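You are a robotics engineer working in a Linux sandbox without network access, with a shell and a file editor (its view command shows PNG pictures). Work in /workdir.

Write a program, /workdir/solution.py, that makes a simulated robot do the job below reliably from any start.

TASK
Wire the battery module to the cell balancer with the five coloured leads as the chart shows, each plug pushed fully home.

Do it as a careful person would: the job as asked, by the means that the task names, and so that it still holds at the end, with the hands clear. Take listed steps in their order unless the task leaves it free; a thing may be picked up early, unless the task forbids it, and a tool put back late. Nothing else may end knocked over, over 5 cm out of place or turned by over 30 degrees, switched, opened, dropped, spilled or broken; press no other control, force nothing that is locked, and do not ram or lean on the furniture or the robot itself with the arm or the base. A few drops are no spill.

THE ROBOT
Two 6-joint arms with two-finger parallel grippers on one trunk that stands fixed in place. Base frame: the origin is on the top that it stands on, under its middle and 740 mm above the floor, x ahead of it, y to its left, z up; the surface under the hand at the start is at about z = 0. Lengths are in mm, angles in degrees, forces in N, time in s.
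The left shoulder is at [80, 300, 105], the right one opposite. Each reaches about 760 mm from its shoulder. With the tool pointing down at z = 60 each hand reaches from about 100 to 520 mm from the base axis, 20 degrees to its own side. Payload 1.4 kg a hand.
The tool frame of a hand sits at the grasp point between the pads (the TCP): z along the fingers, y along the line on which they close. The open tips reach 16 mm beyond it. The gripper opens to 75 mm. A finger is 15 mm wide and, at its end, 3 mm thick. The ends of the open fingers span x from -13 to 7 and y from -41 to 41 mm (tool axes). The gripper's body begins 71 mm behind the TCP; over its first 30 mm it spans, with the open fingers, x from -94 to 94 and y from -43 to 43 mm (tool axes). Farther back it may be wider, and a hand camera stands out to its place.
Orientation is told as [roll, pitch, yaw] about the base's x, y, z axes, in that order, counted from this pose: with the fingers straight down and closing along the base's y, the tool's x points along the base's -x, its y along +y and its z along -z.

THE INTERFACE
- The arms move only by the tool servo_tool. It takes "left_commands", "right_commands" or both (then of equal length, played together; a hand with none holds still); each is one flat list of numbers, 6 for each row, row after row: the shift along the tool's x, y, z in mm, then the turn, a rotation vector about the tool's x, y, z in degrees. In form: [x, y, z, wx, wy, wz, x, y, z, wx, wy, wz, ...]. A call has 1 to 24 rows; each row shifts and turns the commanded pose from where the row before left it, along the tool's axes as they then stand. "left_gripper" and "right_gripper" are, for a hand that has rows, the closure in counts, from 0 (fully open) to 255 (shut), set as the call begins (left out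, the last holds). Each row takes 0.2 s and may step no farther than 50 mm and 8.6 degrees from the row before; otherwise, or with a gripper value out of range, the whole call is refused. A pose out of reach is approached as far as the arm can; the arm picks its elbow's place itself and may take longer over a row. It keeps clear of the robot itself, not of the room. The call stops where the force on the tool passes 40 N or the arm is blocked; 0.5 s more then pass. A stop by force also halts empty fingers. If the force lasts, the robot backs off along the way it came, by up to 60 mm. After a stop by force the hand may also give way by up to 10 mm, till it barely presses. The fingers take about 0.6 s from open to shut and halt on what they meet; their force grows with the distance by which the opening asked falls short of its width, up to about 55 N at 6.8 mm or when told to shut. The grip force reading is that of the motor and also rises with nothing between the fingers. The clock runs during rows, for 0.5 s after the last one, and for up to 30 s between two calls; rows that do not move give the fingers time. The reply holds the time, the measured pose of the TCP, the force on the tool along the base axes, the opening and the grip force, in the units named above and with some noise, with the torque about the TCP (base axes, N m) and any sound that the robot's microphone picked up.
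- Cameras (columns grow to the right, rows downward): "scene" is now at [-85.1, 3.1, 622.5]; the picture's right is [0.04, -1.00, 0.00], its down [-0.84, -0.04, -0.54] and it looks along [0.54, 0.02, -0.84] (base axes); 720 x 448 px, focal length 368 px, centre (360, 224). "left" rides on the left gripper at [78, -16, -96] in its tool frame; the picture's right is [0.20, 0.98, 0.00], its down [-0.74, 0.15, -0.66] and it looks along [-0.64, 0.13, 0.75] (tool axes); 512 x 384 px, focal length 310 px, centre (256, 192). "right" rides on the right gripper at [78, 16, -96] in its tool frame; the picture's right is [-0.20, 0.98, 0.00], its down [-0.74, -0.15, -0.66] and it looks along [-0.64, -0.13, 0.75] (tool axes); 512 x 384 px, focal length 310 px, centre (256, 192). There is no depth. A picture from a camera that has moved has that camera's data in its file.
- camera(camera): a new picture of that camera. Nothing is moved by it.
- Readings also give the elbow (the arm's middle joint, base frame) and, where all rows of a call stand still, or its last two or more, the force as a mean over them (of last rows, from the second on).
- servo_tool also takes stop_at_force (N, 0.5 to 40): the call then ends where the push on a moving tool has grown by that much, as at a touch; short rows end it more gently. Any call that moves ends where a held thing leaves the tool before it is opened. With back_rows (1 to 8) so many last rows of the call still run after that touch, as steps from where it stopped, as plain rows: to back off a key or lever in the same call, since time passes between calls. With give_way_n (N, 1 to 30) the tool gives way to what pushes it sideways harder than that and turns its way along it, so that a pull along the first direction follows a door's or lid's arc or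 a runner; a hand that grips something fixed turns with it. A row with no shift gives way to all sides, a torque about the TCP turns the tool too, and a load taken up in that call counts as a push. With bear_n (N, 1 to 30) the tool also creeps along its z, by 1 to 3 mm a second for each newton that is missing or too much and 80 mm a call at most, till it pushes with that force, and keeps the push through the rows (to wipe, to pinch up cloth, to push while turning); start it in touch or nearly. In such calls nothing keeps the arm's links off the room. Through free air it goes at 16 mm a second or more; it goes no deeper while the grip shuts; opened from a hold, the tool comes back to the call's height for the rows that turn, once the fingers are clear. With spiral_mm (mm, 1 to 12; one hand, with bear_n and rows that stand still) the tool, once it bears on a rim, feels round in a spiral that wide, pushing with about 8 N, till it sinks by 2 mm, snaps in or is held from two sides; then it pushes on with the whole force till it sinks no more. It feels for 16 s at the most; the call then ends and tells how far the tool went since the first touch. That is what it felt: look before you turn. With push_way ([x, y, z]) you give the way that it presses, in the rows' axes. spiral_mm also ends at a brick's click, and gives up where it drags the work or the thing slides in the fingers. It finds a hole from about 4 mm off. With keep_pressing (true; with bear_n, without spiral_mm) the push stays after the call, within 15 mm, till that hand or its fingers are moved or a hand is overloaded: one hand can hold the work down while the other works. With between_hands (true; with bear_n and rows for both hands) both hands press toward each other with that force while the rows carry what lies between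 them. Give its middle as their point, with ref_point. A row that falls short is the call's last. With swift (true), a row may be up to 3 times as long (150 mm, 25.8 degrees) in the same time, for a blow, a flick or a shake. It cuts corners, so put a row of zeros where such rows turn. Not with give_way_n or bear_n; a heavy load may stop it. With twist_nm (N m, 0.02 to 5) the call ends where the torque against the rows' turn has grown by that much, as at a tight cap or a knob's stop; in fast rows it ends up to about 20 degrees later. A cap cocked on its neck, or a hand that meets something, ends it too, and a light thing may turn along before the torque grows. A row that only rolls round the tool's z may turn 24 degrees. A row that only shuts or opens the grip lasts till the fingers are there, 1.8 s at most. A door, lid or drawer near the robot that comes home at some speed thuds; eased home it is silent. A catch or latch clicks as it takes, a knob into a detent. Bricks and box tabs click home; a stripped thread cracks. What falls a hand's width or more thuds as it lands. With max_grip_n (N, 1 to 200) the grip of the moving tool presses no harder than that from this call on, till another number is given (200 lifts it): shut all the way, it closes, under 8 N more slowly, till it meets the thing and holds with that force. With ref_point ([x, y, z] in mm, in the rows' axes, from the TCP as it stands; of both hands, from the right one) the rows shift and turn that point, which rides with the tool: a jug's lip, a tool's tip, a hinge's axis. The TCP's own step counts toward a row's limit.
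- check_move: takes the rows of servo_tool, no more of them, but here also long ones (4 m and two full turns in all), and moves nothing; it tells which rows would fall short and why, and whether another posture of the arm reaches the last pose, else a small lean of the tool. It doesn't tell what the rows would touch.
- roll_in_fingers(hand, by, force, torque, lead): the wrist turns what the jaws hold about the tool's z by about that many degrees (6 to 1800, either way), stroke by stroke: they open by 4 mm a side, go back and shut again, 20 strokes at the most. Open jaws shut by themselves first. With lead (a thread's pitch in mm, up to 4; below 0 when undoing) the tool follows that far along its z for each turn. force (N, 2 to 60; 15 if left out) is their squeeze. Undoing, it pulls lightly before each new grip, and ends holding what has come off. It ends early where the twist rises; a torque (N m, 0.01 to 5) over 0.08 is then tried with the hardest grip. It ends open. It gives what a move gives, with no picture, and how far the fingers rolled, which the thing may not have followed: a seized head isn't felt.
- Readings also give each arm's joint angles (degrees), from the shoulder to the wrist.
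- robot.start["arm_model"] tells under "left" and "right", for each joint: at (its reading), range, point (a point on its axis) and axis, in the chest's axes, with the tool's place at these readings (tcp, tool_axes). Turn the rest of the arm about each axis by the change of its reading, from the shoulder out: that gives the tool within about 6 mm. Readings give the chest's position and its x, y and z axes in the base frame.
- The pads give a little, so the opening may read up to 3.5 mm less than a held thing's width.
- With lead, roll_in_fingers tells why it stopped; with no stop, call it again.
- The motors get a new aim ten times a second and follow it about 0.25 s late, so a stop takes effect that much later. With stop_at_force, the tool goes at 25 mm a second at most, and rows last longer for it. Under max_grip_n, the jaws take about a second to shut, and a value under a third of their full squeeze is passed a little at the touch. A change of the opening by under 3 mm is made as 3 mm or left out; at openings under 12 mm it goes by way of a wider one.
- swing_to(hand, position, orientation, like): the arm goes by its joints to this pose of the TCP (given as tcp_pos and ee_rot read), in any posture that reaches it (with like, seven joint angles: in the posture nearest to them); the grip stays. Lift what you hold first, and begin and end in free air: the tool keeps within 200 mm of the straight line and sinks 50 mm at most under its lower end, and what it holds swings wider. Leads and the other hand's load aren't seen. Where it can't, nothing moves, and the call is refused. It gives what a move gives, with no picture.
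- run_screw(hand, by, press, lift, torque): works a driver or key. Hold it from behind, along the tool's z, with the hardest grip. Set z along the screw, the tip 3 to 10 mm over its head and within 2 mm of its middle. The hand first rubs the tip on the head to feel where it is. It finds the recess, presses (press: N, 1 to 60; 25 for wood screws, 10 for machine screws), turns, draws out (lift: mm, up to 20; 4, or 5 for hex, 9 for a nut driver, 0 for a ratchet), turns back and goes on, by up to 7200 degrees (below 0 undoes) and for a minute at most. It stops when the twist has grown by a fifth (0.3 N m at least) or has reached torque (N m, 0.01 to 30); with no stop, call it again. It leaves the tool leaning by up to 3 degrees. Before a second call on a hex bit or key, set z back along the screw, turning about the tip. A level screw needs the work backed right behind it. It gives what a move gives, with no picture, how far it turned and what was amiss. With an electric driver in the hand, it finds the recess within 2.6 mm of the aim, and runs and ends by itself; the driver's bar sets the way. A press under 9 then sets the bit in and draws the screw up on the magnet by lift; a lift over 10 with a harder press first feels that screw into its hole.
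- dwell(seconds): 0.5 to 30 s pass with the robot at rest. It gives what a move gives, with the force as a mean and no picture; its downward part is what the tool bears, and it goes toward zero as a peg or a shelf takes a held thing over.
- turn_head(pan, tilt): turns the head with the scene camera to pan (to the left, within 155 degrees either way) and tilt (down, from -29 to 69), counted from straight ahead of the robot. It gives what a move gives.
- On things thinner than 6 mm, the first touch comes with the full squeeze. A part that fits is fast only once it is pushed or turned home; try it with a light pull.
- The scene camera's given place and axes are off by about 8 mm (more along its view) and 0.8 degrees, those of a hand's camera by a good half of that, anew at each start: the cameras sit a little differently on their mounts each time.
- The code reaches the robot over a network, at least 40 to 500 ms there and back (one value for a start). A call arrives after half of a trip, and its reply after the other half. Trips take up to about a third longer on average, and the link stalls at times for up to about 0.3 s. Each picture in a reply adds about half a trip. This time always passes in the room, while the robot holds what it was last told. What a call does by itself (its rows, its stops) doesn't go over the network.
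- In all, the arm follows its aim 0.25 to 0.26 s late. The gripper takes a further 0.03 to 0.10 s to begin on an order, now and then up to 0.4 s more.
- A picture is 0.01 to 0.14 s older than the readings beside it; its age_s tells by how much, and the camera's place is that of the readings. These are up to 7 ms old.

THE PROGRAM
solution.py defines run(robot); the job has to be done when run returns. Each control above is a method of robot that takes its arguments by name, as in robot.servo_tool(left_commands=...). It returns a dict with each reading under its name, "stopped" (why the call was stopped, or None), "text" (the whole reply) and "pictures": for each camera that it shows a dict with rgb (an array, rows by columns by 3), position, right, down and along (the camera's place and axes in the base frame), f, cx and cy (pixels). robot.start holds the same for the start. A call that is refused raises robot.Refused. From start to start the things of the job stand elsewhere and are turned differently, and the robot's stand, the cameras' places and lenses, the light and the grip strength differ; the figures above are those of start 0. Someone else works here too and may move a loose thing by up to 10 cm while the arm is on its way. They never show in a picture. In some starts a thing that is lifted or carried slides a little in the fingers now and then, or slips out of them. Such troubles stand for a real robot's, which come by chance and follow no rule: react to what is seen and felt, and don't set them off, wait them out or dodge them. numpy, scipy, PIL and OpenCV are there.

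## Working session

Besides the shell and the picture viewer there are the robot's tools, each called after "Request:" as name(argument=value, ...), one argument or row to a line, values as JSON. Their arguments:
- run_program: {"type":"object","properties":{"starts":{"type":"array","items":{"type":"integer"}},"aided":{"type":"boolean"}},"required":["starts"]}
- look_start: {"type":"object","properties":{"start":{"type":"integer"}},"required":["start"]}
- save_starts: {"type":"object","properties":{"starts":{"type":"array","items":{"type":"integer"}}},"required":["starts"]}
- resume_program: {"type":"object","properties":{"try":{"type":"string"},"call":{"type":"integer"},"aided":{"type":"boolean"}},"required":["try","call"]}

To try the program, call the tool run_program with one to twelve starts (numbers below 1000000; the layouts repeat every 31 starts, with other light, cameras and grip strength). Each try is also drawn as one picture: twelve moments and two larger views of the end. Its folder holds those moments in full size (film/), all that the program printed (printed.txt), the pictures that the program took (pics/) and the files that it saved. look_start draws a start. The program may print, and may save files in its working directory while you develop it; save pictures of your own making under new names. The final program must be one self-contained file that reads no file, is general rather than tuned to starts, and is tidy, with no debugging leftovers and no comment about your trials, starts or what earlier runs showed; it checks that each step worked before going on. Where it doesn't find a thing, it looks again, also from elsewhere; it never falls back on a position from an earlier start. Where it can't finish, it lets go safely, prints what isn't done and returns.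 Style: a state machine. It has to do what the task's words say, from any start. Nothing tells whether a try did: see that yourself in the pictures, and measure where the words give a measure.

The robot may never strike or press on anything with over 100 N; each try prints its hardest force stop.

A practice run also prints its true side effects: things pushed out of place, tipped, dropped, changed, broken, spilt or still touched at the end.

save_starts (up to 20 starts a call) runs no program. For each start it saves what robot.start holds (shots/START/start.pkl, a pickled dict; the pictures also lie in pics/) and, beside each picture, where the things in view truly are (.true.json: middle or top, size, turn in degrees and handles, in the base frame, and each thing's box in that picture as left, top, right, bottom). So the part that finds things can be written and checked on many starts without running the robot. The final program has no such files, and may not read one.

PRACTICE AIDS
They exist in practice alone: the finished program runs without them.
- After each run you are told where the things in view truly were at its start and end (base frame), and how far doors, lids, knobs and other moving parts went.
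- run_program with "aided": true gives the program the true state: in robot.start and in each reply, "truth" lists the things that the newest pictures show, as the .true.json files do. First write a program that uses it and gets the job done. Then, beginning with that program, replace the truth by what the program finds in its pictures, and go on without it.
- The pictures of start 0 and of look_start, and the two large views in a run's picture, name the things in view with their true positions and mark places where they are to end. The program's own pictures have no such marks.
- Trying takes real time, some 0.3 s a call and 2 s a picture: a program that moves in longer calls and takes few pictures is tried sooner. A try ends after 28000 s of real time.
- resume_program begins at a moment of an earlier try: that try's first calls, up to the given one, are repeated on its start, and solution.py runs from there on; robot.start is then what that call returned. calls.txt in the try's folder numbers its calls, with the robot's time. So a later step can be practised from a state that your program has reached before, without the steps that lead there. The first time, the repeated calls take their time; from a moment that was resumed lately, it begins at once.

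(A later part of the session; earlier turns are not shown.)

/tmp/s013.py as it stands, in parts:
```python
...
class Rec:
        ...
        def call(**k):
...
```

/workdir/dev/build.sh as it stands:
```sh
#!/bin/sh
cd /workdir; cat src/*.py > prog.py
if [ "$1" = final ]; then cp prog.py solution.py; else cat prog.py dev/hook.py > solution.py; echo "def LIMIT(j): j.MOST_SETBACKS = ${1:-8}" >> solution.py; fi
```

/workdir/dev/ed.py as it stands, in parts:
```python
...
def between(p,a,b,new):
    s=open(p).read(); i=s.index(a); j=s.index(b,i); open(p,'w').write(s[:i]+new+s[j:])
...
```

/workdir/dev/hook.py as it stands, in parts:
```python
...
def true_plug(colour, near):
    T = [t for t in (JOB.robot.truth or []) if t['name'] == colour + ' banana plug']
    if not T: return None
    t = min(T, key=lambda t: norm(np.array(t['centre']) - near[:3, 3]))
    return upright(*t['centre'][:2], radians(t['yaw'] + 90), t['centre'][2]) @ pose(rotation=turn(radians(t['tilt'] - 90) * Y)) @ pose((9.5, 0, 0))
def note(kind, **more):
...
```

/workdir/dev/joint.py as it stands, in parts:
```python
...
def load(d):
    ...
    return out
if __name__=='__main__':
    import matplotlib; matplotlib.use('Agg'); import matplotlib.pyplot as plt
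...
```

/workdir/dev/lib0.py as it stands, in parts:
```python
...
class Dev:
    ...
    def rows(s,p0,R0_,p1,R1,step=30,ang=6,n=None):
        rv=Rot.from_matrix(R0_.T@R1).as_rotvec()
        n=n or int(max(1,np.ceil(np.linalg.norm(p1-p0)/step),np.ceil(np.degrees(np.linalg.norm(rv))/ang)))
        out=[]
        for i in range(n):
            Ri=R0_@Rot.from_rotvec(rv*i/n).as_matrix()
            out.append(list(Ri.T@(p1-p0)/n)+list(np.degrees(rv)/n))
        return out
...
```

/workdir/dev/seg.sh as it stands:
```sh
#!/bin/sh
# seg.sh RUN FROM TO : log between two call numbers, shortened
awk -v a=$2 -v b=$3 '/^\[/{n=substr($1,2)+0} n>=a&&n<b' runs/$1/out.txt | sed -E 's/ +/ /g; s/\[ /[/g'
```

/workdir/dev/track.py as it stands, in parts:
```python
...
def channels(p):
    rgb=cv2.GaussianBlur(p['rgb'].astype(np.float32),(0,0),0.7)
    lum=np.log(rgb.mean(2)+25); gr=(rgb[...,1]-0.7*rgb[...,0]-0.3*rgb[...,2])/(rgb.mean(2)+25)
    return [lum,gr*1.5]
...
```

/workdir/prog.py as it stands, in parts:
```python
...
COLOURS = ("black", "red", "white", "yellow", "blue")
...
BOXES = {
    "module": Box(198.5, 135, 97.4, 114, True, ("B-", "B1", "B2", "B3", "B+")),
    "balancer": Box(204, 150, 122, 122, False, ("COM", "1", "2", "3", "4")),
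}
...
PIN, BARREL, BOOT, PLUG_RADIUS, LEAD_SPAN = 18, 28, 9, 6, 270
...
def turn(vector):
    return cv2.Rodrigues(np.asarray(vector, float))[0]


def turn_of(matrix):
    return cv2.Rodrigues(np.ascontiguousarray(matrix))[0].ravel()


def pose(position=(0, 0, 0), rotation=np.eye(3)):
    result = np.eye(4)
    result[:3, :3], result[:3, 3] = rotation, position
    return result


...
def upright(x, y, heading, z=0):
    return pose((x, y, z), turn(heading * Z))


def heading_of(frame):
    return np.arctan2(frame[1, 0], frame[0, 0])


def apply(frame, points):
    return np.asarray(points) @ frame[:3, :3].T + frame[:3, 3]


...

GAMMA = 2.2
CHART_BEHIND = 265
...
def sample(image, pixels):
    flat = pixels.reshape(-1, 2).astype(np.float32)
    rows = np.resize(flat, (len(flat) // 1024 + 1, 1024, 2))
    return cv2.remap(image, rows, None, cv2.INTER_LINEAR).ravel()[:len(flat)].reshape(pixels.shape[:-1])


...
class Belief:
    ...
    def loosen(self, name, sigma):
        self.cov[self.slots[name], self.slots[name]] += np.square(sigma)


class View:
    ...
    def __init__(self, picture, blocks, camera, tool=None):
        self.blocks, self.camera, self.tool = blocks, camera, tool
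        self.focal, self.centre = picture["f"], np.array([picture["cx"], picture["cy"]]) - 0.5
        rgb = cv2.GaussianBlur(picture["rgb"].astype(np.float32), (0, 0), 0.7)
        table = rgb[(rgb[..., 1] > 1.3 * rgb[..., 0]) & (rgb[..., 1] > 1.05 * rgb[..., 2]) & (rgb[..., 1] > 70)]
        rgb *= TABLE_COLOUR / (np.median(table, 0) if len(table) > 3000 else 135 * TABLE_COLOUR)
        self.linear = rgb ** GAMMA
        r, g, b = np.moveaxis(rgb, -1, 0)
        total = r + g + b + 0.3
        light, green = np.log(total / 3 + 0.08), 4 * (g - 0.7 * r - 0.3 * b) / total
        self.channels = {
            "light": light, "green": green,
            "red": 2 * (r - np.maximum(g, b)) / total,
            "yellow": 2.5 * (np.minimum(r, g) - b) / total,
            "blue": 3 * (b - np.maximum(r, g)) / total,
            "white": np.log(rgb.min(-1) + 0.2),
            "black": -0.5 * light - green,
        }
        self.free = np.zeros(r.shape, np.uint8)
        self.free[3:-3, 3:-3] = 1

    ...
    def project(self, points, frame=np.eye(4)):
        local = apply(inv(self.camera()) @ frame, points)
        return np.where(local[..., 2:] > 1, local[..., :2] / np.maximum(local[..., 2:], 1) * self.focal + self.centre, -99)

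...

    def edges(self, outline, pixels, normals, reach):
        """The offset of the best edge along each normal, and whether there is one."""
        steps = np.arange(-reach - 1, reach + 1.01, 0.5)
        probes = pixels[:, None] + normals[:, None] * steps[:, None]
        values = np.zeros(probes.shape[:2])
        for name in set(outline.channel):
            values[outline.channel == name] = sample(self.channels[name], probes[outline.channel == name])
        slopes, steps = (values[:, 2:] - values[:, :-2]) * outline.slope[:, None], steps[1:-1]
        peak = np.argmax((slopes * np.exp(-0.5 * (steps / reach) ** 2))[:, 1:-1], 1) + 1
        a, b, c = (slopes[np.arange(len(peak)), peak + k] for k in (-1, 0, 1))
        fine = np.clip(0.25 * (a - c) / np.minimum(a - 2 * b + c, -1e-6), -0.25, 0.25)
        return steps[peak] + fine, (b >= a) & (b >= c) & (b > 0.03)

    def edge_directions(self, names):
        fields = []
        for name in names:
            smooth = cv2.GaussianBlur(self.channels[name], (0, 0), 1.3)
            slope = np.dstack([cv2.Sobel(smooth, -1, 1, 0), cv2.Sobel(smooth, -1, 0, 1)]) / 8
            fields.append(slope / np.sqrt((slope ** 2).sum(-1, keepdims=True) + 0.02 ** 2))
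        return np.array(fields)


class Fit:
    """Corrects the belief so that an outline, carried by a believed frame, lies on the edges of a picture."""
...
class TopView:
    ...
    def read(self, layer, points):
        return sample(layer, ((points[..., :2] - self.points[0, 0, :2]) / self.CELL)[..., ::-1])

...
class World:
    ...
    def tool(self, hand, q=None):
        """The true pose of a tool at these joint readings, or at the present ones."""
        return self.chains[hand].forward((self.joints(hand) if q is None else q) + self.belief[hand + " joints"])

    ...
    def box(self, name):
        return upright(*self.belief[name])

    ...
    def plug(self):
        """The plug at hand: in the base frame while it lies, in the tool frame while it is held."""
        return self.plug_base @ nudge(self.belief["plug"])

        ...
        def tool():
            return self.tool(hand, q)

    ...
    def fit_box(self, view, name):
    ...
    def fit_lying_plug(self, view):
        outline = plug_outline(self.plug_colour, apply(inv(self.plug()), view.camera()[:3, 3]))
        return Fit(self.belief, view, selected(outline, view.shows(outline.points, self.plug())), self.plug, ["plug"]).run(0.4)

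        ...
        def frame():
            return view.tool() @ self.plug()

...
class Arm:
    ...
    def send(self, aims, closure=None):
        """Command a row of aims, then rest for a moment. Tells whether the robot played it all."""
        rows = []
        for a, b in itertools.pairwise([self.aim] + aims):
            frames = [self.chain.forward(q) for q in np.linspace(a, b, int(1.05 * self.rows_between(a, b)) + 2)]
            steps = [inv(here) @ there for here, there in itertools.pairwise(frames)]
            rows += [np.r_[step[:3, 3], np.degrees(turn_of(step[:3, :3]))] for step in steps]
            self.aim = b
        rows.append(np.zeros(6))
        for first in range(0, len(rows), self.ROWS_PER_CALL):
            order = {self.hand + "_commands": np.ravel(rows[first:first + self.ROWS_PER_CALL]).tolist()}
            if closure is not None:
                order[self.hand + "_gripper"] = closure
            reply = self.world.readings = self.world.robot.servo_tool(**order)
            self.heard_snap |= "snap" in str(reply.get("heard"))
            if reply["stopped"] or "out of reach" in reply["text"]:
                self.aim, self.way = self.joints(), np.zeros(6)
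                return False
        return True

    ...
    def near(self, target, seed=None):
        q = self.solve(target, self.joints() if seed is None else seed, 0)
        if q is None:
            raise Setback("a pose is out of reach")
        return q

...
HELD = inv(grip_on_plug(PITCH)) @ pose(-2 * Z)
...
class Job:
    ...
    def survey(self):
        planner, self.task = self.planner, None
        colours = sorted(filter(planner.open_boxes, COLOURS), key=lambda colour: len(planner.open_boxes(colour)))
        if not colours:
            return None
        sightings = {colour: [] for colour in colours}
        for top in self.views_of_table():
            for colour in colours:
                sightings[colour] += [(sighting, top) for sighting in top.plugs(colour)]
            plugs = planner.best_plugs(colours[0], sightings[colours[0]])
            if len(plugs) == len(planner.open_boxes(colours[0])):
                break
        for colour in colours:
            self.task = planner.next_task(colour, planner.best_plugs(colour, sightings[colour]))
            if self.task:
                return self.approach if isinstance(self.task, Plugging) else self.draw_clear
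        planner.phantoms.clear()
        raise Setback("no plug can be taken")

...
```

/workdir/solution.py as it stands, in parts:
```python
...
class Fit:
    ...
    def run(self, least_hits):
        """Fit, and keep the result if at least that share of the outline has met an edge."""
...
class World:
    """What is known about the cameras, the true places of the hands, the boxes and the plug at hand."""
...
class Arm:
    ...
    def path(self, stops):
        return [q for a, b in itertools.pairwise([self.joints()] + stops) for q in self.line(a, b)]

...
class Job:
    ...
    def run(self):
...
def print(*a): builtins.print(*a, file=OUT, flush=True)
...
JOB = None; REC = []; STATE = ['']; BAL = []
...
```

View /workdir/tmp/a.png

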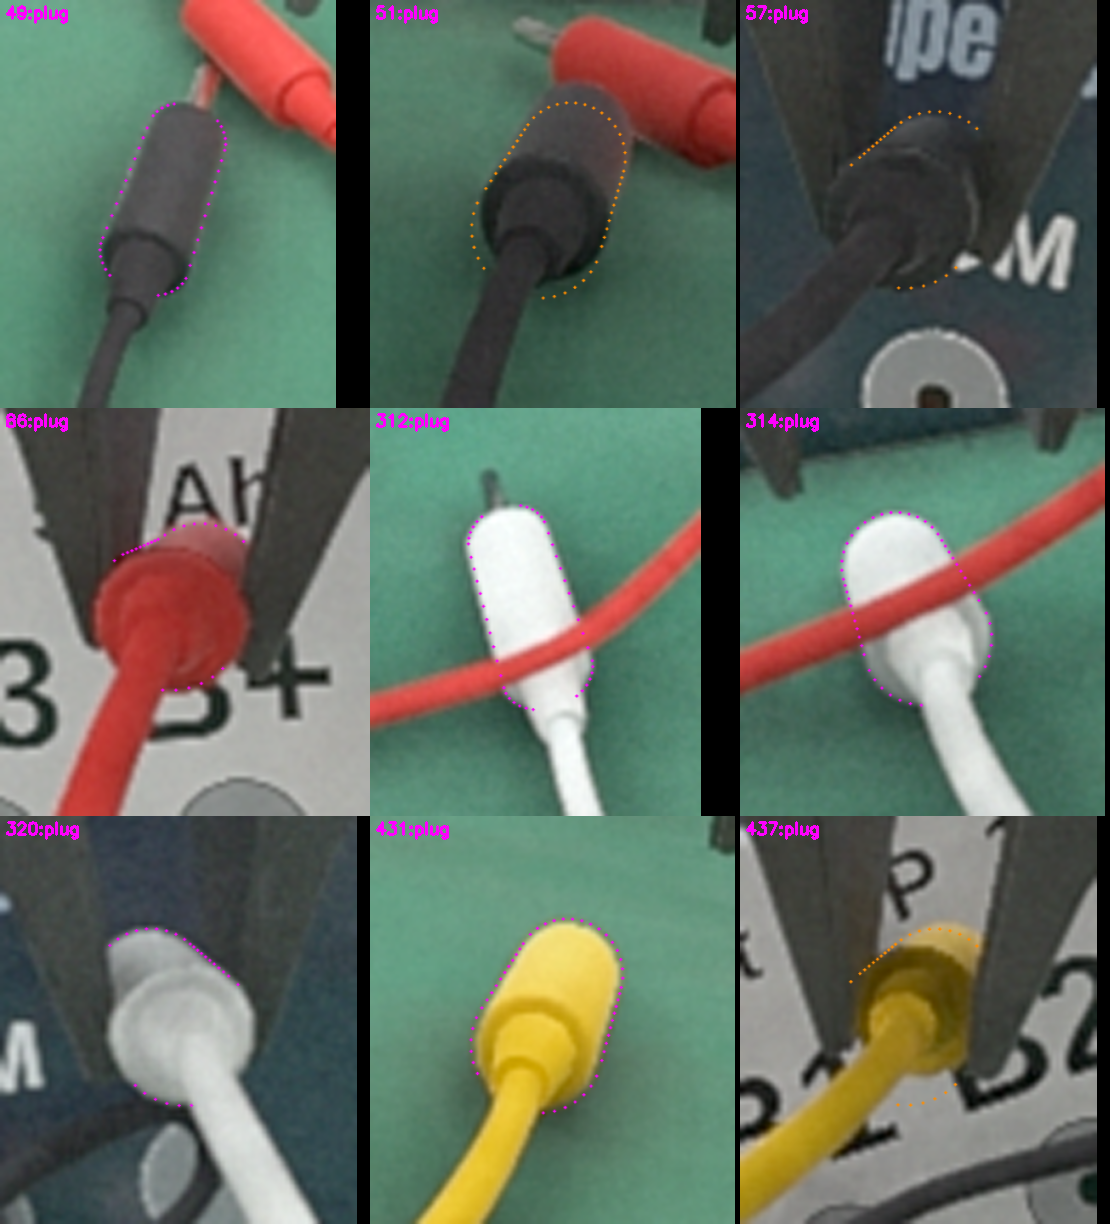

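```bash
cd /workdir
cat > dev/snap.py <<'E'
# snap.py RUN : replay a run with its own program, keep the world's state before each hand picture
import sys,pickle,os,copy,glob,importlib.util; sys.path.insert(0,'.'); os.environ['OUTF']='tmp/replay.txt'
import numpy as np, cv2
def dec(r):
    r=dict(r); r['pictures']={c:dict(p,rgb=cv2.imdecode(p['rgb'],1)) for c,p in r['pictures'].items()}; return r
class End(BaseException): pass
for d in sorted(glob.glob(f'runs/{sys.argv[1]}*')):
    spec=importlib.util.spec_from_file_location('S', d+'/solution.py'); S=importlib.util.module_from_spec(spec); spec.loader.exec_module(S)
    L=pickle.load(open(d+'/log.pkl','rb')); snaps=[]
    class Play:
        class Refused(Exception): pass
        def __init__(s): s.start=dec(L[0][2]); s.i=0
        def __getattr__(s,name):
            def f(**k):
                if s.i+1>=len(L): raise End
                if L[s.i+1][0]!=name or L[s.i+1][1].get('camera')!=k.get('camera'): print('diverged at',s.i+1,name,L[s.i+1][0]); raise End
                s.i+=1; return dec(L[s.i][2])
            return f
    P=Play(); hv=S.World.hand_view; ep=S.World.expect_plug
    def hand_view(w,hand):
        t=S.JOB.task
        snaps.append(dict(call=P.i+1,hand=hand,state=S.STATE[0],box=getattr(t,'box',None),colour=getattr(t,'colour',None),row=t and S.JOB.planner.rows[t.colour],belief=copy.deepcopy(w.belief.__dict__),
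             world=copy.deepcopy({k:v for k,v in w.__dict__.items() if k not in('robot','belief','chains','readings')}),readings={k:v for k,v in w.readings.items() if k!='pictures'}))
        return hv(w,hand)
    def expect_plug(w,c,f,h=None):
        if h is None: snaps[-1]['expect']=f
        return ep(w,c,f,h)
    S.World.hand_view=hand_view; S.World.expect_plug=expect_plug
    try: S.run(P)
    except End: pass
    pickle.dump(snaps,open(d+'/snaps.pkl','wb')); print(d,len(snaps),P.i,len(L))
E
python3 dev/snap.py 013; python3 - <<'E'
import pickle,glob,collections
c=collections.Counter()
for d in glob.glob('/workdir/runs/013*'):
    for n,k,r in pickle.load(open(d+'/log.pkl','rb')):
        for t in r.get('truth') or []:
            if 'plug' in t['name']: c[t['tilt']]+=1
print(sorted(c.items()))
E
```

```text
seated 6 setbacks 8
runs/013_start0 69 449 450
seated 3 setbacks 8
runs/013_start3 30 204 205
seated 4 setbacks 8
runs/013_start6 75 460 461
seated 3 setbacks 8
runs/013_start8 40 260 261
[(56, 1), (65, 2), (68, 1), (69, 2), (72, 1), (73, 1), (74, 13), (75, 22), (76, 43), (77, 26), (78, 81), (79, 10), (80, 21), (81, 8), (82, 4), (84, 3), (85, 19), (86, 21), (87, 61), (88, 239), (89, 397), (90, 11986), (91, 367), (92, 126), (93, 63), (94, 14), (101, 1), (110, 1), (111, 1), (116, 1), (117, 1), (118, 2), (119, 2), (120, 64), (121, 2), (122, 6), (126, 1), (128, 1)]
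```

```bash
cd /workdir && python3 - <<'E'
import sys,pickle,glob; sys.path.insert(0,'.')
from prog import *
import collections
T=collections.defaultdict(list); H=collections.defaultdict(list)
for d in glob.glob('runs/013*'):
    for r in pickle.load(open(d+'/rec.pkl','rb')):
        if r['tru'] is None or not r['held']: continue
        t=apply(r['tru'],PIN*X); c=apply(r['tru'],-9.5*X)
        if 2<t[0]<19 and norm(t[1:])<6: T[round(np.degrees(-r['tru'][2,0]))].append(c[2]); H[round(np.degrees(heading_of(r['tru'])))].append(c[1])
print({k:(round(np.mean(v),1),len(v)) for k,v in sorted(T.items())}); print({k:(round(np.mean(v),1),len(v)) for k,v in sorted(H.items())})
E
```

```text
{-2: (np.float64(1.6), 7), -1: (np.float64(1.0), 14), 0: (np.float64(0.6), 36), 1: (np.float64(0.5), 64), 2: (np.float64(-0.4), 35)}
{-4: (np.float64(1.0), 2), -3: (np.float64(1.0), 6), -2: (np.float64(1.1), 1), -1: (np.float64(0.3), 26), 0: (np.float64(-0.1), 56), 1: (np.float64(-0.4), 41), 2: (np.float64(-1.5), 22), 3: (np.float64(-1.8), 2)}
```

```bash
cd /workdir && sed -i "s/turn(radians(t\['tilt'\] - 90) \* Y)/turn(radians(90 - t['tilt']) * Y)/" dev/hook.py && cat > dev/evalfit.py <<'E'
# evalfit.py RUN : redo the plug fits of recorded attempts with the present code
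import sys,pickle,glob,copy; sys.path.insert(0,'.')
from prog import *
import prog
np.set_printoptions(suppress=True,precision=1,linewidth=220,formatter={'float':'{:5.1f}'.format})
def dec(r):
    r=dict(r); r['pictures']={c:dict(p,rgb=cv2.imdecode(p['rgb'],1)) for c,p in r['pictures'].items()}; return r
class R: pass
def truth(L,i,colour,near):
    T=[t for t in L[i][2]['truth'] if t['name']==colour+' banana plug']
    if not T: return None
    t=min(T,key=lambda t:norm(np.array(t['centre'])-near[:3,3]))
    return upright(*t['centre'][:2],radians(t['yaw']+90),t['centre'][2])@pose(rotation=turn(radians(90-t['tilt'])*Y))@pose((9.5,0,0))
def true_box(L,i,name,b):
    if name=='module':
        m=[t for k in range(i+1) for t in L[k][2].get('truth') or [] if 'module' in t['name']][-1]
        return upright(*m['centre'][:2],radians(m['yaw']+90))@pose(-67.5*X)
    return upright(min((419.5,369.5),key=lambda v:abs(v-b[0])),round((b[1]+38)/50)*50-38,0)
def restore(w,s):
    w.__dict__.update(copy.deepcopy(s['world'])); w.belief.__dict__.update(copy.deepcopy(s['belief']))
def attempts(pat):
    for d in sorted(glob.glob(f'runs/{pat}*')):
        L=pickle.load(open(d+'/log.pkl','rb')); S=pickle.load(open(d+'/snaps.pkl','rb')); r=R(); r.start=dec(L[0][2]); w=World(r)
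        def at(s,L=L,r=r,w=w):
            w.readings=s['readings']; r.camera=lambda camera: dec(L[s['call']][2]); return s['hand']
        for i,s in enumerate(S):
            if s['state']=='approach' and 'expect' in s and s['call']<len(L):
                rest=list(itertools.takewhile(lambda x:x['state'] in('grasp','carry','enter'),S[i+1:]))
                yield d,L,w,at,s,rest
FITS=[]
_r=Fit.run
def run(s,*a,**k):
    ok=_r(s,*a,**k); FITS.append((s,ok,s.view.project(s.outline.points,s.frame()))); return ok
Fit.run=run
def show(items,path='tmp/a.png',cols=6,size=260):
    out=[]
    for lab,rgb,(f,ok,P) in items:
        im=(255*(rgb[...,::-1]/255.)**.7).astype(np.uint8); c=(P.min(0)+P.max(0))/2; h=max((P.max(0)-P.min(0)).max()/2+14,30); k=size/2/h
        M=np.array([[-k,0,size/2+k*c[0]],[0,-k,size/2+k*c[1]]]); im=cv2.warpAffine(im,M,(size,size),flags=cv2.INTER_CUBIC)
        for p in P@M[:,:2].T+M[:,2]: cv2.circle(im,tuple(np.round(p*8).astype(int).tolist()),8,(255,0,255) if ok else (0,140,255),-1,cv2.LINE_AA,3)
        cv2.putText(im,f'{lab} {f.hits:.2f}',(3,14),0,.45,(255,255,0),1,cv2.LINE_AA); out.append(im)
    out+=[0*out[0]]*(-len(out)%cols); cv2.imwrite(path,np.vstack([np.hstack(out[i:i+cols]) for i in range(0,len(out),cols)]))
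if __name__=='__main__':
    E=[]; items=[]
    for d,L,w,at,s,rest in attempts(sys.argv[1]):
        restore(w,s); v=w.hand_view(at(s)); seen=[n for n in BOXES if w.fit_box(v,n)]; w.expect_plug(s['colour'],s['expect']); line=f"{d[-1]}:{s['call']:3d} {s['colour'][:3]} {len(seen)}"
        for x in [s]+[x for x in rest if x['state']=='grasp']:
            if x is not s: v=w.hand_view(at(x))
            ok=w.fit_lying_plug(v); G=truth(L,x['call'],s['colour'],w.plug()); items.append((f"{d[-1]}:{x['call']}",dec(L[x['call']][2])['pictures'][x['hand']]['rgb'],FITS[-1]))
            if G is not None: e=(inv(G)@w.plug())[:3,3]; line+=f" {'ok ' if ok else 'REJ'} {FITS[-1][0].hits:.2f} {e} {np.degrees(heading_of(inv(G)@w.plug())):5.1f}"
        if G is not None and ok and x is not s: E.append((COLOURS.index(s['colour']),*e))
        print(line)
    E=np.array(E)
    for c in range(5):
        if (E[:,0]==c).any(): print(COLOURS[c],np.median(E[E[:,0]==c,1:],0),E[E[:,0]==c,1:].std(0))
    show([i for i in items if not i[2][1] or i[2][0].hits<.55][:30])
E
python3 - <<'E'
import sys; sys.path.insert(0,'dev'); from ed import *
print(open('dev/ed.py').read())
E
python3 dev/evalfit.py 013 | sed -E 's/ +/ /g; s/\[ /[/g'
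```

```text
def sub(p,*pairs):
    s=open(p).read()
    for a,b in pairs:
        assert a in s,(p,a); s=s.replace(a,b)
    open(p,'w').write(s)
def between(p,a,b,new):
    s=open(p).read(); i=s.index(a); j=s.index(b,i); open(p,'w').write(s[:i]+new+s[j:])
A,B,C,D,J=('src/'+n+'.py' for n in ('a_geometry','b_sight','c_world','d_motion','e_job'))

0: 16 bla 1 ok 0.65 [-0.9 4.1 -2.3] 1.2 ok 0.71 [-1.3 4.6 -2.6] 1.0
0: 49 bla 2 ok 0.61 [-0.5 -0.7 -1.5] 0.3 REJ 0.29 [-0.5 -0.7 -1.5] 0.3
0: 78 red 2 ok 0.41 [-2.3 2.1 0.2] 0.7 ok 0.53 [-2.3 2.3 0.3] 1.0
0:180 red 2 ok 0.48 [-4.7 0.9 0.8] 1.3 ok 0.59 [-6.1 0.8 1.8] 0.9
0:207 red 2 ok 0.43 [-8.3 0.8 0.2] 0.1 ok 0.56 [-8.6 0.7 0.4] -0.3
0:240 red 2 REJ 0.23 [10.4 1.7 -47.3] 5.8
0:248 red 2 REJ 0.25 [12.8 -7.9 -48.7] -2.9
0:256 red 2 REJ 0.23 [10.4 1.7 -47.3] 5.8
0:264 red 2 REJ 0.16 [12.8 -7.9 -48.7] -2.9
0:282 red 1 ok 0.41 [-7.1 -3.4 0.1] 0.7 ok 0.56 [-6.6 -3.6 -0.3] 0.0
0:312 whi 2 ok 0.61 [-9.9 -2.0 1.2] -0.7 ok 0.75 [-10.3 -2.0 1.4] -0.7
0:342 whi 2 ok 0.67 [-8.8 -4.8 0.5] -1.0 ok 0.80 [-10.3 -4.9 1.3] -1.1
0:429 yel 0 ok 0.65 [-12.4 -4.2 1.6] -1.5 ok 0.74 [-9.9 -3.8 0.9] -1.2
0:449 yel 1 REJ 0.37 [3.0 -4.2 0.0] 0.5
3: 17 bla 2 ok 0.80 [9.5 2.2 -2.4] 0.1 ok 0.72 [9.5 2.1 -2.4] 0.0
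3: 64 bla 2 ok 0.65 [3.3 4.9 -2.6] 0.9 ok 0.76 [2.7 4.4 -2.8] 1.2
3: 97 red 2 ok 0.48 [0.3 5.1 0.6] 0.2 ok 0.50 [1.2 5.5 -0.0] 0.8
3:128 red 2 ok 0.67 [0.9 6.7 1.4] 0.7 ok 0.68 [1.3 6.6 1.1] 0.6
6: 17 bla 2 ok 0.55 [0.1 0.6 -2.0] -0.1 ok 0.68 [0.8 0.8 -2.2] -0.6
6: 64 red 2 ok 0.52 [2.7 -4.2 0.5] 0.2 ok 0.70 [3.4 -4.2 0.1] -0.1
6: 94 red 2 ok 0.50 [1.7 -2.7 0.4] -0.7 ok 0.60 [1.8 -2.8 0.3] -1.1
6:124 whi 1 ok 0.70 [-2.9 -2.8 0.5] -1.5 ok 0.86 [-2.5 -2.8 0.3] -1.6
6:148 whi 0 ok 0.89 [-6.7 -11.6 -0.9] -3.2 ok 0.92 [-4.0 -11.4 -1.6] -3.3
6:219 yel 0 ok 0.54 [-4.1 -10.5 1.2] -1.1 ok 0.66 [-0.9 -11.1 0.4] -0.7
6:261 whi 1 ok 0.65 [1.9 -3.6 1.3] -2.0 ok 0.59 [3.1 -4.4 1.0] -3.5
6:294 yel 0 ok 0.59 [-2.2 -5.9 0.8] -2.5 ok 0.74 [-0.3 -6.3 0.7] -1.6
6:307 yel 0 ok 0.43 [10.9 -13.3 2.3] -13.4 ok 0.57 [7.6 -13.6 2.2] -13.2
6:369 yel 0 ok 0.43 [-4.7 -20.4 -1.2] -58.6 ok 0.58 [-7.0 -18.7 -0.9] -57.7
8: 16 bla 1 ok 0.66 [-3.3 -2.0 -2.1] 0.9 ok 0.76 [-6.8 -1.7 -1.1] 0.9
8:116 bla 2 ok 0.59 [-11.7 -4.3 -1.8] 1.6 ok 0.74 [-11.3 -4.2 -2.0] 1.9
8:148 bla 1 ok 0.45 [-8.1 13.8 -1.7] 1.9 ok 0.44 [-6.9 13.7 -2.3] 1.6
8:183 red 1 ok 0.59 [-15.1 8.3 0.3] 2.5 ok 0.58 [-14.7 8.3 0.2] 2.3
black [-1.3 2.1 -2.3] [6.5 5.3 0.5]
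red [-2.3 0.8 0.3] [5.7 4.3 0.6]
white [-4.0 -4.4 1.0] [5.1 3.3 1.1]
yellow [-0.9 -11.1 0.7] [6.0 5.3 1.0]
```

```bash
cd /workdir && python3 - <<'E'
import sys; sys.path.insert(0,'dev'); from ed import *
sub('dev/evalfit.py',("            if G is not None: e=","            if G is not None: n=seen[-1] if seen else 'balancer'; G=w.box(n)@inv(true_box(L,x['call'],n,w.belief[n]))@G; e="),
 ("if G is not None and ok and x is not s:","if G is not None and ok and x is not s and seen:"))
sub(B,("""        self.linear = rgb ** GAMMA
""","""        self.rgb, self.linear = rgb, rgb ** GAMMA
"""),
("""    return cv2.remap(image, rows, None, cv2.INTER_LINEAR).ravel()[:len(flat)].reshape(pixels.shape[:-1])""",
"""    values = cv2.remap(image, rows, None, cv2.INTER_LINEAR).reshape(-1, *image.shape[2:])
    return values[:len(flat)].reshape(pixels.shape[:-1] + image.shape[2:])"""))
between(B,"    def edges(self","    def edge_directions",'''    def edges(self, outline, pixels, normals, reach):
        """The offset of the best edge along each normal, and whether there is one.

        A colour channel picks the edge. Plain contrast then places it, since the channels favour one side of a blurred edge.
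        """
        steps = np.arange(-reach - 2.5, reach + 2.51, 0.5)
        probes = pixels[:, None] + normals[:, None] * steps[:, None]
        values, colours = np.zeros(probes.shape[:2]), sample(self.rgb, probes)
        for name in set(outline.channel):
            values[outline.channel == name] = sample(self.channels[name], probes[outline.channel == name])
        slopes, steps = (values[:, 2:] - values[:, :-2]) * outline.slope[:, None], steps[1:-1]
        contrast, each = norm(colours[:, 2:] - colours[:, :-2], axis=-1), np.arange(len(pixels))
        chosen = np.argmax((slopes * np.exp(-0.5 * (steps / reach) ** 2))[:, 4:-4], 1) + 4
        peak = np.argmax(contrast * (np.abs(np.arange(len(steps)) - chosen[:, None]) <= 3) * (slopes > 0), 1).clip(1, len(steps) - 2)
        a, b, c = (contrast[each, peak + k] for k in (-1, 0, 1))
        fine = np.clip(0.25 * (a - c) / np.minimum(a - 2 * b + c, -1e-6), -0.25, 0.25)
        return steps[peak] + fine, (b >= a) & (b >= c) & (slopes[each, chosen] > 0.03)

''')
E
python3 dev/evalfit.py 013 | tail -4; sh dev/build.sh; python3 dev/evalfit.py 013 | sed -E 's/ +/ /g; s/\[ /[/g'
```

```text
8:183 red 1 ok  0.59 [ -1.7  -0.4   0.3]   1.0 ok  0.58 [ -1.2  -0.4   0.2]   0.8
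black [  2.6  -0.3  -2.2] [  2.6   1.2   0.5]
red [ -1.6  -0.1   0.3] [  1.0   0.7   0.6]
white [ -0.9  -0.5   1.2] [  1.6   0.5   0.5]
0: 16 bla 1 ok 0.80 [3.6 1.3 -2.4] 0.3 ok 0.98 [3.5 1.2 -2.5] 0.3
0: 49 bla 2 ok 0.84 [2.9 -0.7 -2.3] 0.9 REJ 0.38 [2.9 -0.7 -2.3] 0.9
0: 78 red 2 ok 0.96 [-2.0 0.2 1.1] 0.2 ok 0.96 [-1.2 0.4 0.7] 0.5
0:180 red 2 ok 0.82 [-1.8 -0.1 1.2] 0.3 ok 0.98 [-1.8 -0.1 1.2] 0.3
0:207 red 2 ok 0.77 [-3.1 0.6 1.4] -0.2 ok 0.80 [-2.8 0.6 1.5] -0.1
0:240 red 2 REJ 0.25 [16.3 3.6 -50.7] 6.4
0:248 red 2 REJ 0.36 [18.9 -5.4 -52.2] -2.3
0:256 red 2 REJ 0.32 [16.2 3.9 -50.7] 6.3
0:264 red 2 REJ 0.25 [18.9 -5.3 -52.2] -2.3
0:282 red 1 ok 0.96 [-1.9 0.0 1.1] 0.2 ok 1.00 [-1.3 -0.1 0.9] -0.1
0:312 whi 2 ok 0.93 [-2.1 -0.3 0.9] -0.3 ok 0.86 [-1.3 -0.4 0.4] -0.3
0:342 whi 2 ok 0.96 [-2.1 -0.3 0.2] -0.7 ok 1.00 [-2.0 -0.3 0.3] -0.6
0:429 yel 0 ok 0.93 [-3.3 3.8 -0.4] -0.4 ok 0.98 [-1.8 4.1 -0.8] -0.3
0:449 yel 1 ok 0.93 [-1.0 1.1 0.6] 0.4
3: 17 bla 2 ok 0.94 [4.8 -0.7 -2.0] 0.2 ok 0.98 [5.1 -0.7 -2.1] -0.0
3: 64 bla 2 ok 0.89 [4.0 0.5 -2.7] -0.3 ok 0.96 [3.8 0.3 -2.5] -0.2
3: 97 red 2 ok 0.93 [-1.6 -0.1 0.7] -0.2 ok 0.92 [-0.5 -0.0 0.1] 0.0
3:128 red 2 ok 0.96 [-0.3 0.1 -0.1] -0.6 ok 1.00 [0.5 -0.0 -0.7] -0.7
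6: 17 bla 2 ok 0.86 [-0.8 -2.7 -2.7] 0.7 ok 0.98 [-1.5 -2.6 -2.0] 0.8
6: 64 red 2 ok 0.96 [-3.9 -1.3 1.6] 1.1 ok 0.92 [-2.7 -1.0 0.6] 1.1
6: 94 red 2 ok 0.91 [-3.0 -1.5 0.5] 0.5 ok 0.92 [-2.2 -1.6 0.3] 0.5
6:124 whi 1 ok 0.78 [0.2 0.0 -0.2] 0.5 ok 0.98 [0.8 -0.1 -0.7] 0.3
6:148 whi 0 ok 1.00 [-3.9 -8.8 -1.6] -1.4 ok 0.96 [-1.5 -8.7 -2.2] -1.5
6:219 yel 0 ok 0.96 [-7.6 -0.6 -0.9] 0.8 ok 0.96 [-4.9 -0.9 -1.8] 1.2
6:261 whi 1 ok 0.96 [-1.9 -1.4 0.8] 0.6 ok 0.72 [-0.1 -2.1 0.4] -1.4
6:294 yel 0 ok 0.96 [-5.3 -2.4 -0.8] -0.3 ok 0.98 [-2.1 -2.6 -1.1] 0.2
6:307 yel 0 ok 0.98 [0.2 -2.9 -0.4] -11.0 ok 0.94 [2.0 -4.2 -0.3] -11.0
6:369 yel 0 ok 0.89 [-8.1 -4.0 -2.8] -57.0 ok 0.86 [-7.5 -5.8 -3.0] -56.7
8: 16 bla 1 ok 0.89 [0.7 0.1 -2.7] -0.6 ok 0.96 [-0.4 -0.3 -1.2] -0.8
8:116 bla 2 ok 0.78 [3.2 -0.4 -2.4] 0.3 ok 0.92 [2.5 -0.5 -1.9] 0.0
8:148 bla 1 ok 0.73 [4.4 -0.8 -2.6] 1.2 ok 0.96 [3.6 -0.8 -2.5] 0.8
8:183 red 1 ok 0.93 [-2.8 -0.5 0.9] 0.6 ok 1.00 [-1.9 -0.4 0.4] 0.6
black [3.5 -0.5 -2.1] [2.2 1.1 0.4]
red [-1.8 -0.1 0.6] [1.0 0.6 0.6]
white [-0.7 -0.3 0.3] [1.1 0.8 0.4]
```

```bash
cd /workdir && for g in 1.6 2.2; do sed "s/sample(self.rgb, probes)/sample(self.rgb, probes) ** $g/" prog.py > /tmp/p.py; cp prog.py /tmp/keep.py; cp /tmp/p.py prog.py; python3 dev/evalfit.py 013 | tail -3;  cp /tmp/keep.py prog.py; done; python3 dev/replay.py 013_start0 236 240 | tail -1; sh dev/seg.sh 013_start0 200 262 | grep -v "move n" | cut -c1-170 | tail -42
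```

```text
black [  2.3  -0.6  -1.6] [  2.0   1.0   0.3]
red [ -0.5  -0.0  -0.2] [  1.1   0.6   0.6]
white [  0.8  -0.4  -0.8] [  1.0   0.8   0.3]
black [  1.5  -0.6  -1.2] [  1.9   1.1   0.3]
red [  0.4  -0.0  -1.1] [  1.1   0.7   0.7]
white [  1.6  -0.4  -1.8] [  1.1   0.8   0.2]
seated 2 setbacks 0
[245] t=376.1 survey
 fit[246] balancer n=173 hits=0.78 ok d=[0.3 -0.5 0.1] [0. -0. -0.]
 fit[246] module n=147 hits=0.85 ok d=[-0.3 0.2 0.3] [0. 0. 0.]
 plugs red 0.80(336 -48 6 h-7)
 plugs white 0.92(250 20 6 h0) 0.90(248 -52 6 h0)
 plugs yellow 0.92(380 305 6 h-30) 0.90(414 367 6 h-30)
 plugs blue 0.87(436 -301 6 h30) 0.80(398 -243 6 h30)
 == TASK red (336 -48 6 h-7) right balancer lean -30 cost 528
[246] t=376.1 approach
 fit[248] module n=50 hits=0.48 ok d=[-3.1 0.2 -0.9] [-0.1 0.2 0.3]
 fit[248] balancer n=141 hits=0.70 ok d=[1.3 0.5 0.2] [-0.2 -0.2 0.2]
 plugs red 0.92(360 -54 6 h-7) 0.65(330 -50 6 h-7)
 fit[248] plug n=44 hits=0.25 REJ d=[0. 0. -0.] [0. 0. 0.]
 lying err [49.7 -5.6 -1.6] -2.3
approach: the plug's outline isn't clear
[248] t=382.8 recover
[249] t=384.3 withdraw
[252] t=392.6 survey
 fit[253] balancer n=176 hits=0.80 ok d=[0.3 -0.4 0. ] [-0. 0. 0.]
 fit[253] module n=146 hits=0.86 ok d=[-0.3 0.3 0.8] [0. -0. -0.]
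 plugs red 0.81(336 -48 6 h-7)
 plugs white 0.92(250 20 6 h0) 0.91(250 -52 6 h0)
 plugs yellow 0.91(378 305 6 h-30) 0.89(412 367 6 h-30)
 plugs blue 0.82(434 -303 6 h30) 0.80(398 -243 6 h30)
 == TASK red (336 -48 6 h-7) left balancer lean 0 cost 1328
[253] t=392.6 approach
 fit[256] module n=116 hits=0.73 ok d=[0.1 0.2 -0.1] [0. -0. 0.]
 fit[256] balancer n=150 hits=0.84 ok d=[-0.1 -0. 0.1] [-0. 0. 0.]
 plugs red 0.93(358 -44 6 h0) 0.58(328 -44 6 h0)
 fit[256] plug n=44 hits=0.23 REJ d=[0. 0. 0.] [0. 0. 0.]
 lying err [47.2 4. -3.1] 6.3
approach: the plug's outline isn't clear
[256] t=400.6 recover
[257] t=402.2 withdraw
[261] t=411.6 survey
 fit[262] balancer n=176 hits=0.80 ok d=[0.3 -0.4 0. ] [-0. 0. 0.]
 fit[262] module n=145 hits=0.89 ok d=[-0.3 0.3 0.7] [0. -0. -0.]
 plugs red 0.81(336 -48 6 h-7)
 plugs white 0.91(250 20 6 h0) 0.91(250 -52 6 h0)
 plugs yellow 0.91(378 305 6 h-30) 0.89(413 369 6 h-23)
 plugs blue 0.83(434 -303 6 h30) 0.81(398 -243 6 h30)
 == TASK red (336 -48 6 h-7) right balancer lean -30 cost 1728Traceback (most recent call last):
  File "/workdir/dev/replay.py", line 27, in <module>
    i=int(w[0]); pics=dec(L[i][2])['pictures']; c=list(pics)[0]; im=pics[c]['rgb'][...,::-1].copy()
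                                                  ~~~~~~~~~~^^^
IndexError: list index out of range
```

```bash
cd /workdir && cat > dev/pic.py <<'E'
# pic.py RUN call[:x0,y0,x1,y1] ... : recorded pictures side by side (hand pictures turned upright)
import sys,pickle,glob; sys.path.insert(0,'.'); import numpy as np, cv2
L=pickle.load(open(glob.glob(f'runs/{sys.argv[1]}*')[0]+'/log.pkl','rb')); out=[]
for a in sys.argv[2:]:
    i=int(a.split(':')[0])
    while not L[i][2]['pictures']: i+=1
    c,p=list(L[i][2]['pictures'].items())[0]; im=cv2.imdecode(p['rgb'],1)[...,::-1]; im=(255*(im/255.)**.8).astype(np.uint8)
    if c!='scene': im=im[::-1,::-1]
    if ':' in a: x0,y0,x1,y1=map(int,a.split(':')[1].split(',')); im=im[y0:y1,x0:x1]
    k=min(600/im.shape[1],420/im.shape[0]); im=cv2.resize(im,None,fx=k,fy=k,interpolation=cv2.INTER_CUBIC); im=np.pad(im,((0,420-im.shape[0]),(0,600-im.shape[1]),(0,0)))
    cv2.putText(im,f'{i} {c}',(3,16),0,.55,(255,255,0),1,cv2.LINE_AA); out.append(im)
cols=2 if len(out)<5 else 3; out+=[0*out[0]]*(-len(out)%cols); cv2.imwrite('tmp/a.png',np.vstack([np.hstack(out[i:i+cols]) for i in range(0,len(out),cols)]))
E
python3 dev/pic.py 013_start0 246:200,80,520,300 248 256 282; grep -E "^\[|TASK|^[a-z_]+: |!!" runs/013_start0/out.txt | sed -n 18,50p | cut -c1-150
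```

```text
[69] t=118.7 push_home
[71] t=121.3 let_go
[75] t=131.5 survey
  == TASK red (314 58 6 h0) left module lean 15 cost 87
[76] t=131.5 approach
[78] t=138.3 grasp
[83] t=145.3 carry
[86] t=148.9 enter
enter: the pin didn't find the hole
[169] t=243.3 recover
[170] t=244.3 set_down
[173] t=248.8 withdraw
[176] t=257.4 survey
  == TASK red (337 -25 6 h-23) left balancer lean 0 cost 145
[177] t=257.4 approach
[180] t=265.1 grasp
[185] t=272.0 carry
[188] t=276.2 enter
      !! stop stopped in row 7 (left hand): the arm was blocked; the commanded pose is now the measured one
enter: the arm was stopped
[189] t=278.7 recover
[190] t=279.8 set_down
[193] t=285.4 withdraw
[197] t=297.4 survey
  == TASK red (328 62 6 h0) right module lean 0 cost 475
[204] t=306.8 approach
[207] t=315.1 grasp
[215] t=327.1 carry
[218] t=330.5 enter
[229] t=343.2 push_home
[231] t=345.8 let_go
[236] t=357.3 survey
  == TASK red (334 -46 6 h-7) left balancer lean 0 cost 130
```

View /workdir/tmp/a.png

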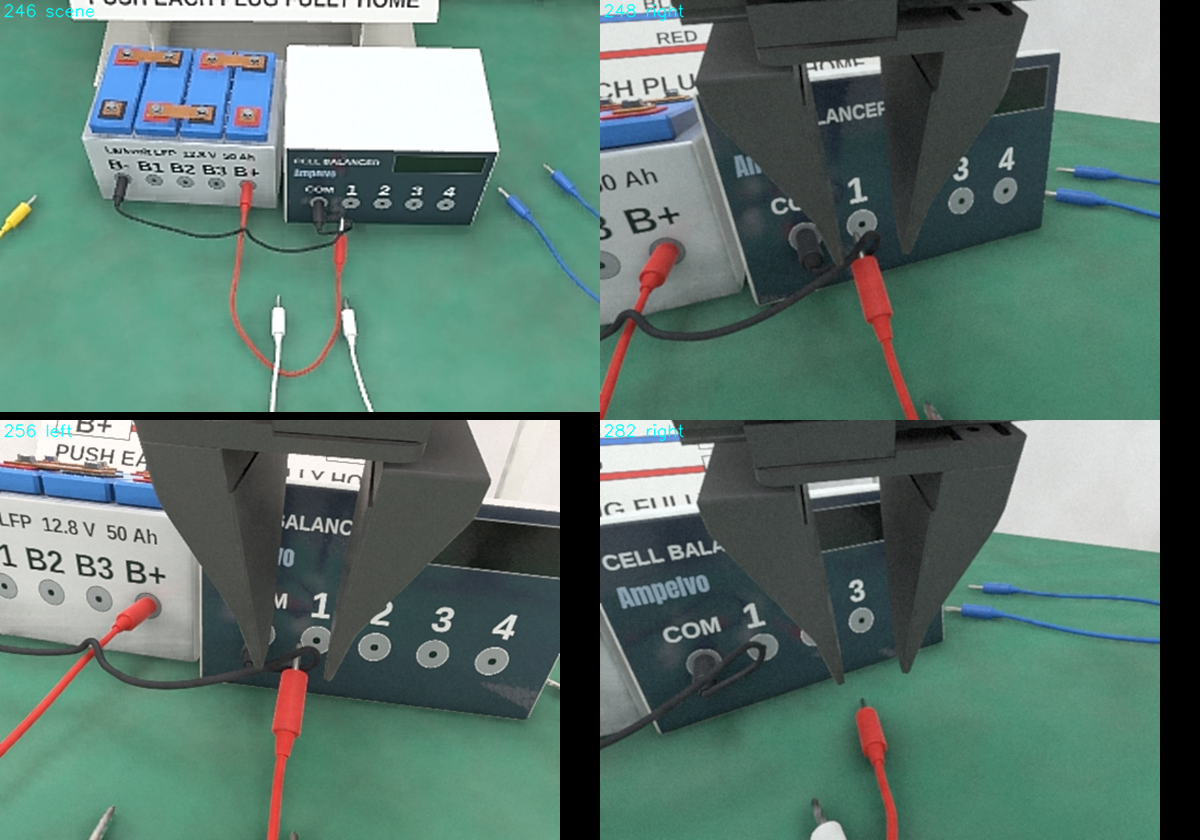

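```bash
cd /workdir && python3 - <<'E'
import sys; sys.path.insert(0,'dev'); from ed import *
sub(B,("sample(self.rgb, probes)","sample(self.blend, probes)"),("self.rgb, self.linear = rgb, rgb ** GAMMA","self.blend, self.linear = rgb ** BLUR_GAMMA, rgb ** GAMMA"),("GAMMA = 2.2","GAMMA, BLUR_GAMMA = 2.2, 1.5"))
E
sh dev/build.sh; cat > dev/evalheld.py <<'E'
import sys; sys.path.insert(0,'dev'); from evalfit import *
E=[]; items=[]
for d,L,w,at,s,rest in attempts(sys.argv[1]):
    held=[x for x in rest if x['state'] in('carry','enter')][:3]
    if not held: continue
    restore(w,s); hand=at(s); v=w.hand_view(hand); seen=[n for n in BOXES if w.fit_box(v,n)]; w.expect_plug(s['colour'],s['expect']); w.fit_lying_plug(v)
    for x in [x for x in rest if x['state']=='grasp']: w.fit_lying_plug(w.hand_view(at(x)))
    shut=next(i for i in range(x['call'],len(L)) if L[i][1].get(hand+'_gripper')==255); w.readings=L[shut-1][2]
    guess=inv(HELD)@inv(w.tool(hand))@w.plug(); w.expect_plug(s['colour'],HELD@pose(guess[0,3]*X),hand)
    line=f"{d[-1]}:{held[0]['call']:3d} {s['colour'][:3]} {hand[0]}{s['box'][0]} guess{guess[:3,3]}"
    for k,x in enumerate(held):
        w.belief.loosen("plug",(0.5,0,0.3,0,0.01,0.003)); n0=len(FITS); v=w.hand_view(at(x)); f=FITS[n0:]; ok=w.fit_box(v,s['box'])
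        if f and k==len(held)-1: items.append((f"{d[-1]}:{x['call']}",dec(L[x['call']][2])['pictures'][hand]['rgb'],f[-1]))
        line+=f" {'+' if f and f[-1][1] else '-'}{'B' if ok else 'x'}"
    F=v.tool()@w.plug(); G=truth(L,x['call'],s['colour'],F)
    if G is not None and ok:
        G=w.box(s['box'])@inv(true_box(L,x['call'],s['box'],w.belief[s['box']]))@G; t=inv(HELD)@inv(v.tool())@G; b=inv(HELD)@w.plug()
        e=apply(inv(G)@F,PIN*X)-PIN*X; line+=f" true{t[:3,3]}{np.degrees(turn_of(t[:3,:3]))[1:]} bel{b[:3,3]}{np.degrees(turn_of(b[:3,:3]))[1:]} tip{e}"; E.append((COLOURS.index(s['colour']),*e))
    print(line)
E=np.array(E)
for c in range(5):
    if (E[:,0]==c).any(): print(COLOURS[c],np.median(E[E[:,0]==c,1:],0),E[E[:,0]==c,1:].std(0))
show(items)
E
python3 dev/evalheld.py 013 | sed -E 's/ +/ /g; s/\[ /[/g'
```

```text
0: 24 bla lm guess[-0.8 -0.3 -0.4] +B +B +B true[-4.1 -0.3 0.5][-0.2 -0.2] bel[3.3 0.3 -1.1][-0.5 -0.3] tip[7.4 1.4 -0.7]
0: 57 bla lb guess[-1.1 1.9 -2.6] -B +B +B true[-3.9 0.1 -0.2][0.5 -0.8] bel[-3.5 -0.1 -0.3][-2.5 -0.7] tip[0.4 -0.2 0.9]
0: 86 red lm guess[-1.0 -0.3 0.8] +B +B +B true[0.2 -0.8 0.1][0.7 0.5] bel[1.1 -0.0 -0.1][1.1 -0.4] tip[0.9 0.6 -0.2]
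0:188 red lb guess[2.1 -0.7 1.6] +B true[3.2 -0.9 -0.5][3.6 -3.1] bel[2.4 -0.1 -1.3][4.4 -0.4] tip[-0.8 2.2 -0.5]
0:218 red rm guess[-4.1 -2.6 -3.4] -B -B -B true[2.4 -0.3 -2.6][0.8 1.2] bel[-4.1 0.0 0.0][0.0 0.0] tip[-6.5 0.0 2.7]
0:290 red rb guess[-0.6 0.6 0.2] +B +B +B true[0.8 -0.3 0.7][1.6 -0.2] bel[2.9 0.1 0.0][2.0 0.5] tip[2.1 -0.0 -0.9]
0:320 whi rb guess[0.2 -0.6 -0.1] +B +B +B true[-1.3 -0.3 0.7][-0.9 0.1] bel[1.1 -0.0 0.4][0.0 -0.0] tip[2.3 0.2 -0.6]
0:351 whi rm guess[2.4 0.4 0.7] +B -B +B true[5.6 -0.6 0.8][1.5 0.4] bel[1.4 0.0 0.8][1.9 -0.5] tip[-4.2 0.4 -0.2]
0:437 yel lm guess[8.0 1.2 0.9] +B +B true[10.8 -0.4 -0.4][0.4 -0.3] bel[10.5 -0.2 -0.3][1.4 -0.2] tip[-0.2 0.4 -0.1]
3: 28 bla rm guess[-0.5 -0.1 -0.8] +B +B +B true[-5.0 0.0 1.0][-1.2 -0.8] bel[-1.9 -0.4 0.2][-0.6 0.1] tip[3.1 -0.1 -1.1]
3: 72 bla lb guess[-3.5 1.3 -0.1] +B -B -B true[-9.9 -0.5 1.1][1.0 -1.1] bel[-2.3 -0.1 0.4][-1.6 0.5] tip[7.6 1.0 0.2]
3:106 red lm guess[-2.6 1.1 0.7] +B +B +B true[-2.2 0.1 0.1][0.6 -0.8] bel[-0.1 0.0 0.1][0.5 -0.4] tip[2.0 0.0 -0.0]
3:139 red rb guess[-0.2 -2.1 -1.4] +B +B -B true[-1.6 -0.2 -1.6][3.2 -1.2] bel[-3.0 -0.2 -1.4][1.8 0.5] tip[-1.4 0.5 0.3]
6: 29 bla rm guess[1.5 -1.6 0.5] +B +B +B true[-1.8 -0.9 0.5][-0.4 0.8] bel[1.5 -0.2 0.2][0.2 -0.3] tip[3.3 0.3 -0.5]
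6: 72 red lm guess[-0.3 -0.3 0.5] +B +B +B true[2.0 -1.0 0.0][-0.8 0.6] bel[2.1 0.1 -0.1][0.3 -0.2] tip[0.0 0.8 -0.5]
6:102 red rb guess[-0.6 0.4 0.8] +B +B +B true[-0.9 -0.2 0.7][-0.5 -0.9] bel[1.9 -0.1 0.4][0.5 0.3] tip[2.8 0.1 -0.7]
6:133 whi rb guess[0.6 -0.6 0.7] +B +B +B true[-0.5 -0.7 1.0][0.0 -0.6] bel[2.3 0.2 0.2][2.2 0.6] tip[2.8 0.1 -1.8]
6:156 whi rm guess[3.9 0.3 1.0] +B -B -B true[5.0 -1.4 0.1][0.7 0.6] bel[2.5 -0.0 2.3][-2.3 -0.2] tip[-2.6 1.2 3.1]
6:227 yel lm guess[5.9 -1.2 0.5] +B +B +B true[8.0 -0.1 0.1][0.3 0.0] bel[9.0 0.2 -0.1][0.6 0.3] tip[1.0 0.4 -0.3]
6:273 whi lb guess[-1.6 0.9 0.1] +B +B +B true[-2.6 0.4 0.5][1.4 -0.4] bel[-1.5 0.2 -0.5][2.2 0.2] tip[1.2 -0.1 -1.3]
6:315 yel lm guess[9.4 0.1 0.5] -B -B -B true[9.3 1.9 0.1][10.6 11.1] bel[9.4 0.0 0.0][0.0 0.0] tip[-0.9 -5.4 3.1]
6:378 yel lm guess[5.2 0.5 0.9] -B -B -B true[4.2 7.1 -0.8][13.0 48.9] bel[5.2 0.0 0.0][0.0 0.0] tip[-11.3 -19.0 2.3]
8: 24 bla lm guess[0.3 0.2 -0.2] +B +B +B true[-4.1 -0.2 0.4][0.9 1.1] bel[3.1 0.2 -0.9][-0.6 -0.3] tip[7.2 0.3 -0.5]
8:124 bla lb guess[0.0 -0.9 0.0] -B +B +B true[-4.5 -0.9 1.4][0.5 0.3] bel[3.3 0.4 -0.4][-0.7 0.6] tip[7.8 1.3 -1.3]
8:159 bla rm guess[-0.2 -1.5 -1.2] -B +B +B true[-3.1 0.9 -0.7][3.5 0.4] bel[0.4 -0.1 -0.7][3.0 1.0] tip[3.5 -0.8 0.3]
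8:193 red lm guess[-0.8 2.0 0.9] +B +B +B true[-1.2 -0.4 0.3][0.4 -0.3] bel[1.4 -0.1 0.0][0.4 0.1] tip[2.5 0.5 -0.3]
black [5.4 0.3 -0.5] [2.6 0.7 0.7]
red [0.9 0.5 -0.3] [2.8 0.7 1.0]
white [1.2 0.2 -0.6] [2.8 0.4 1.7]
yellow [-0.6 -2.5 1.1] [4.9 7.9 1.5]
```

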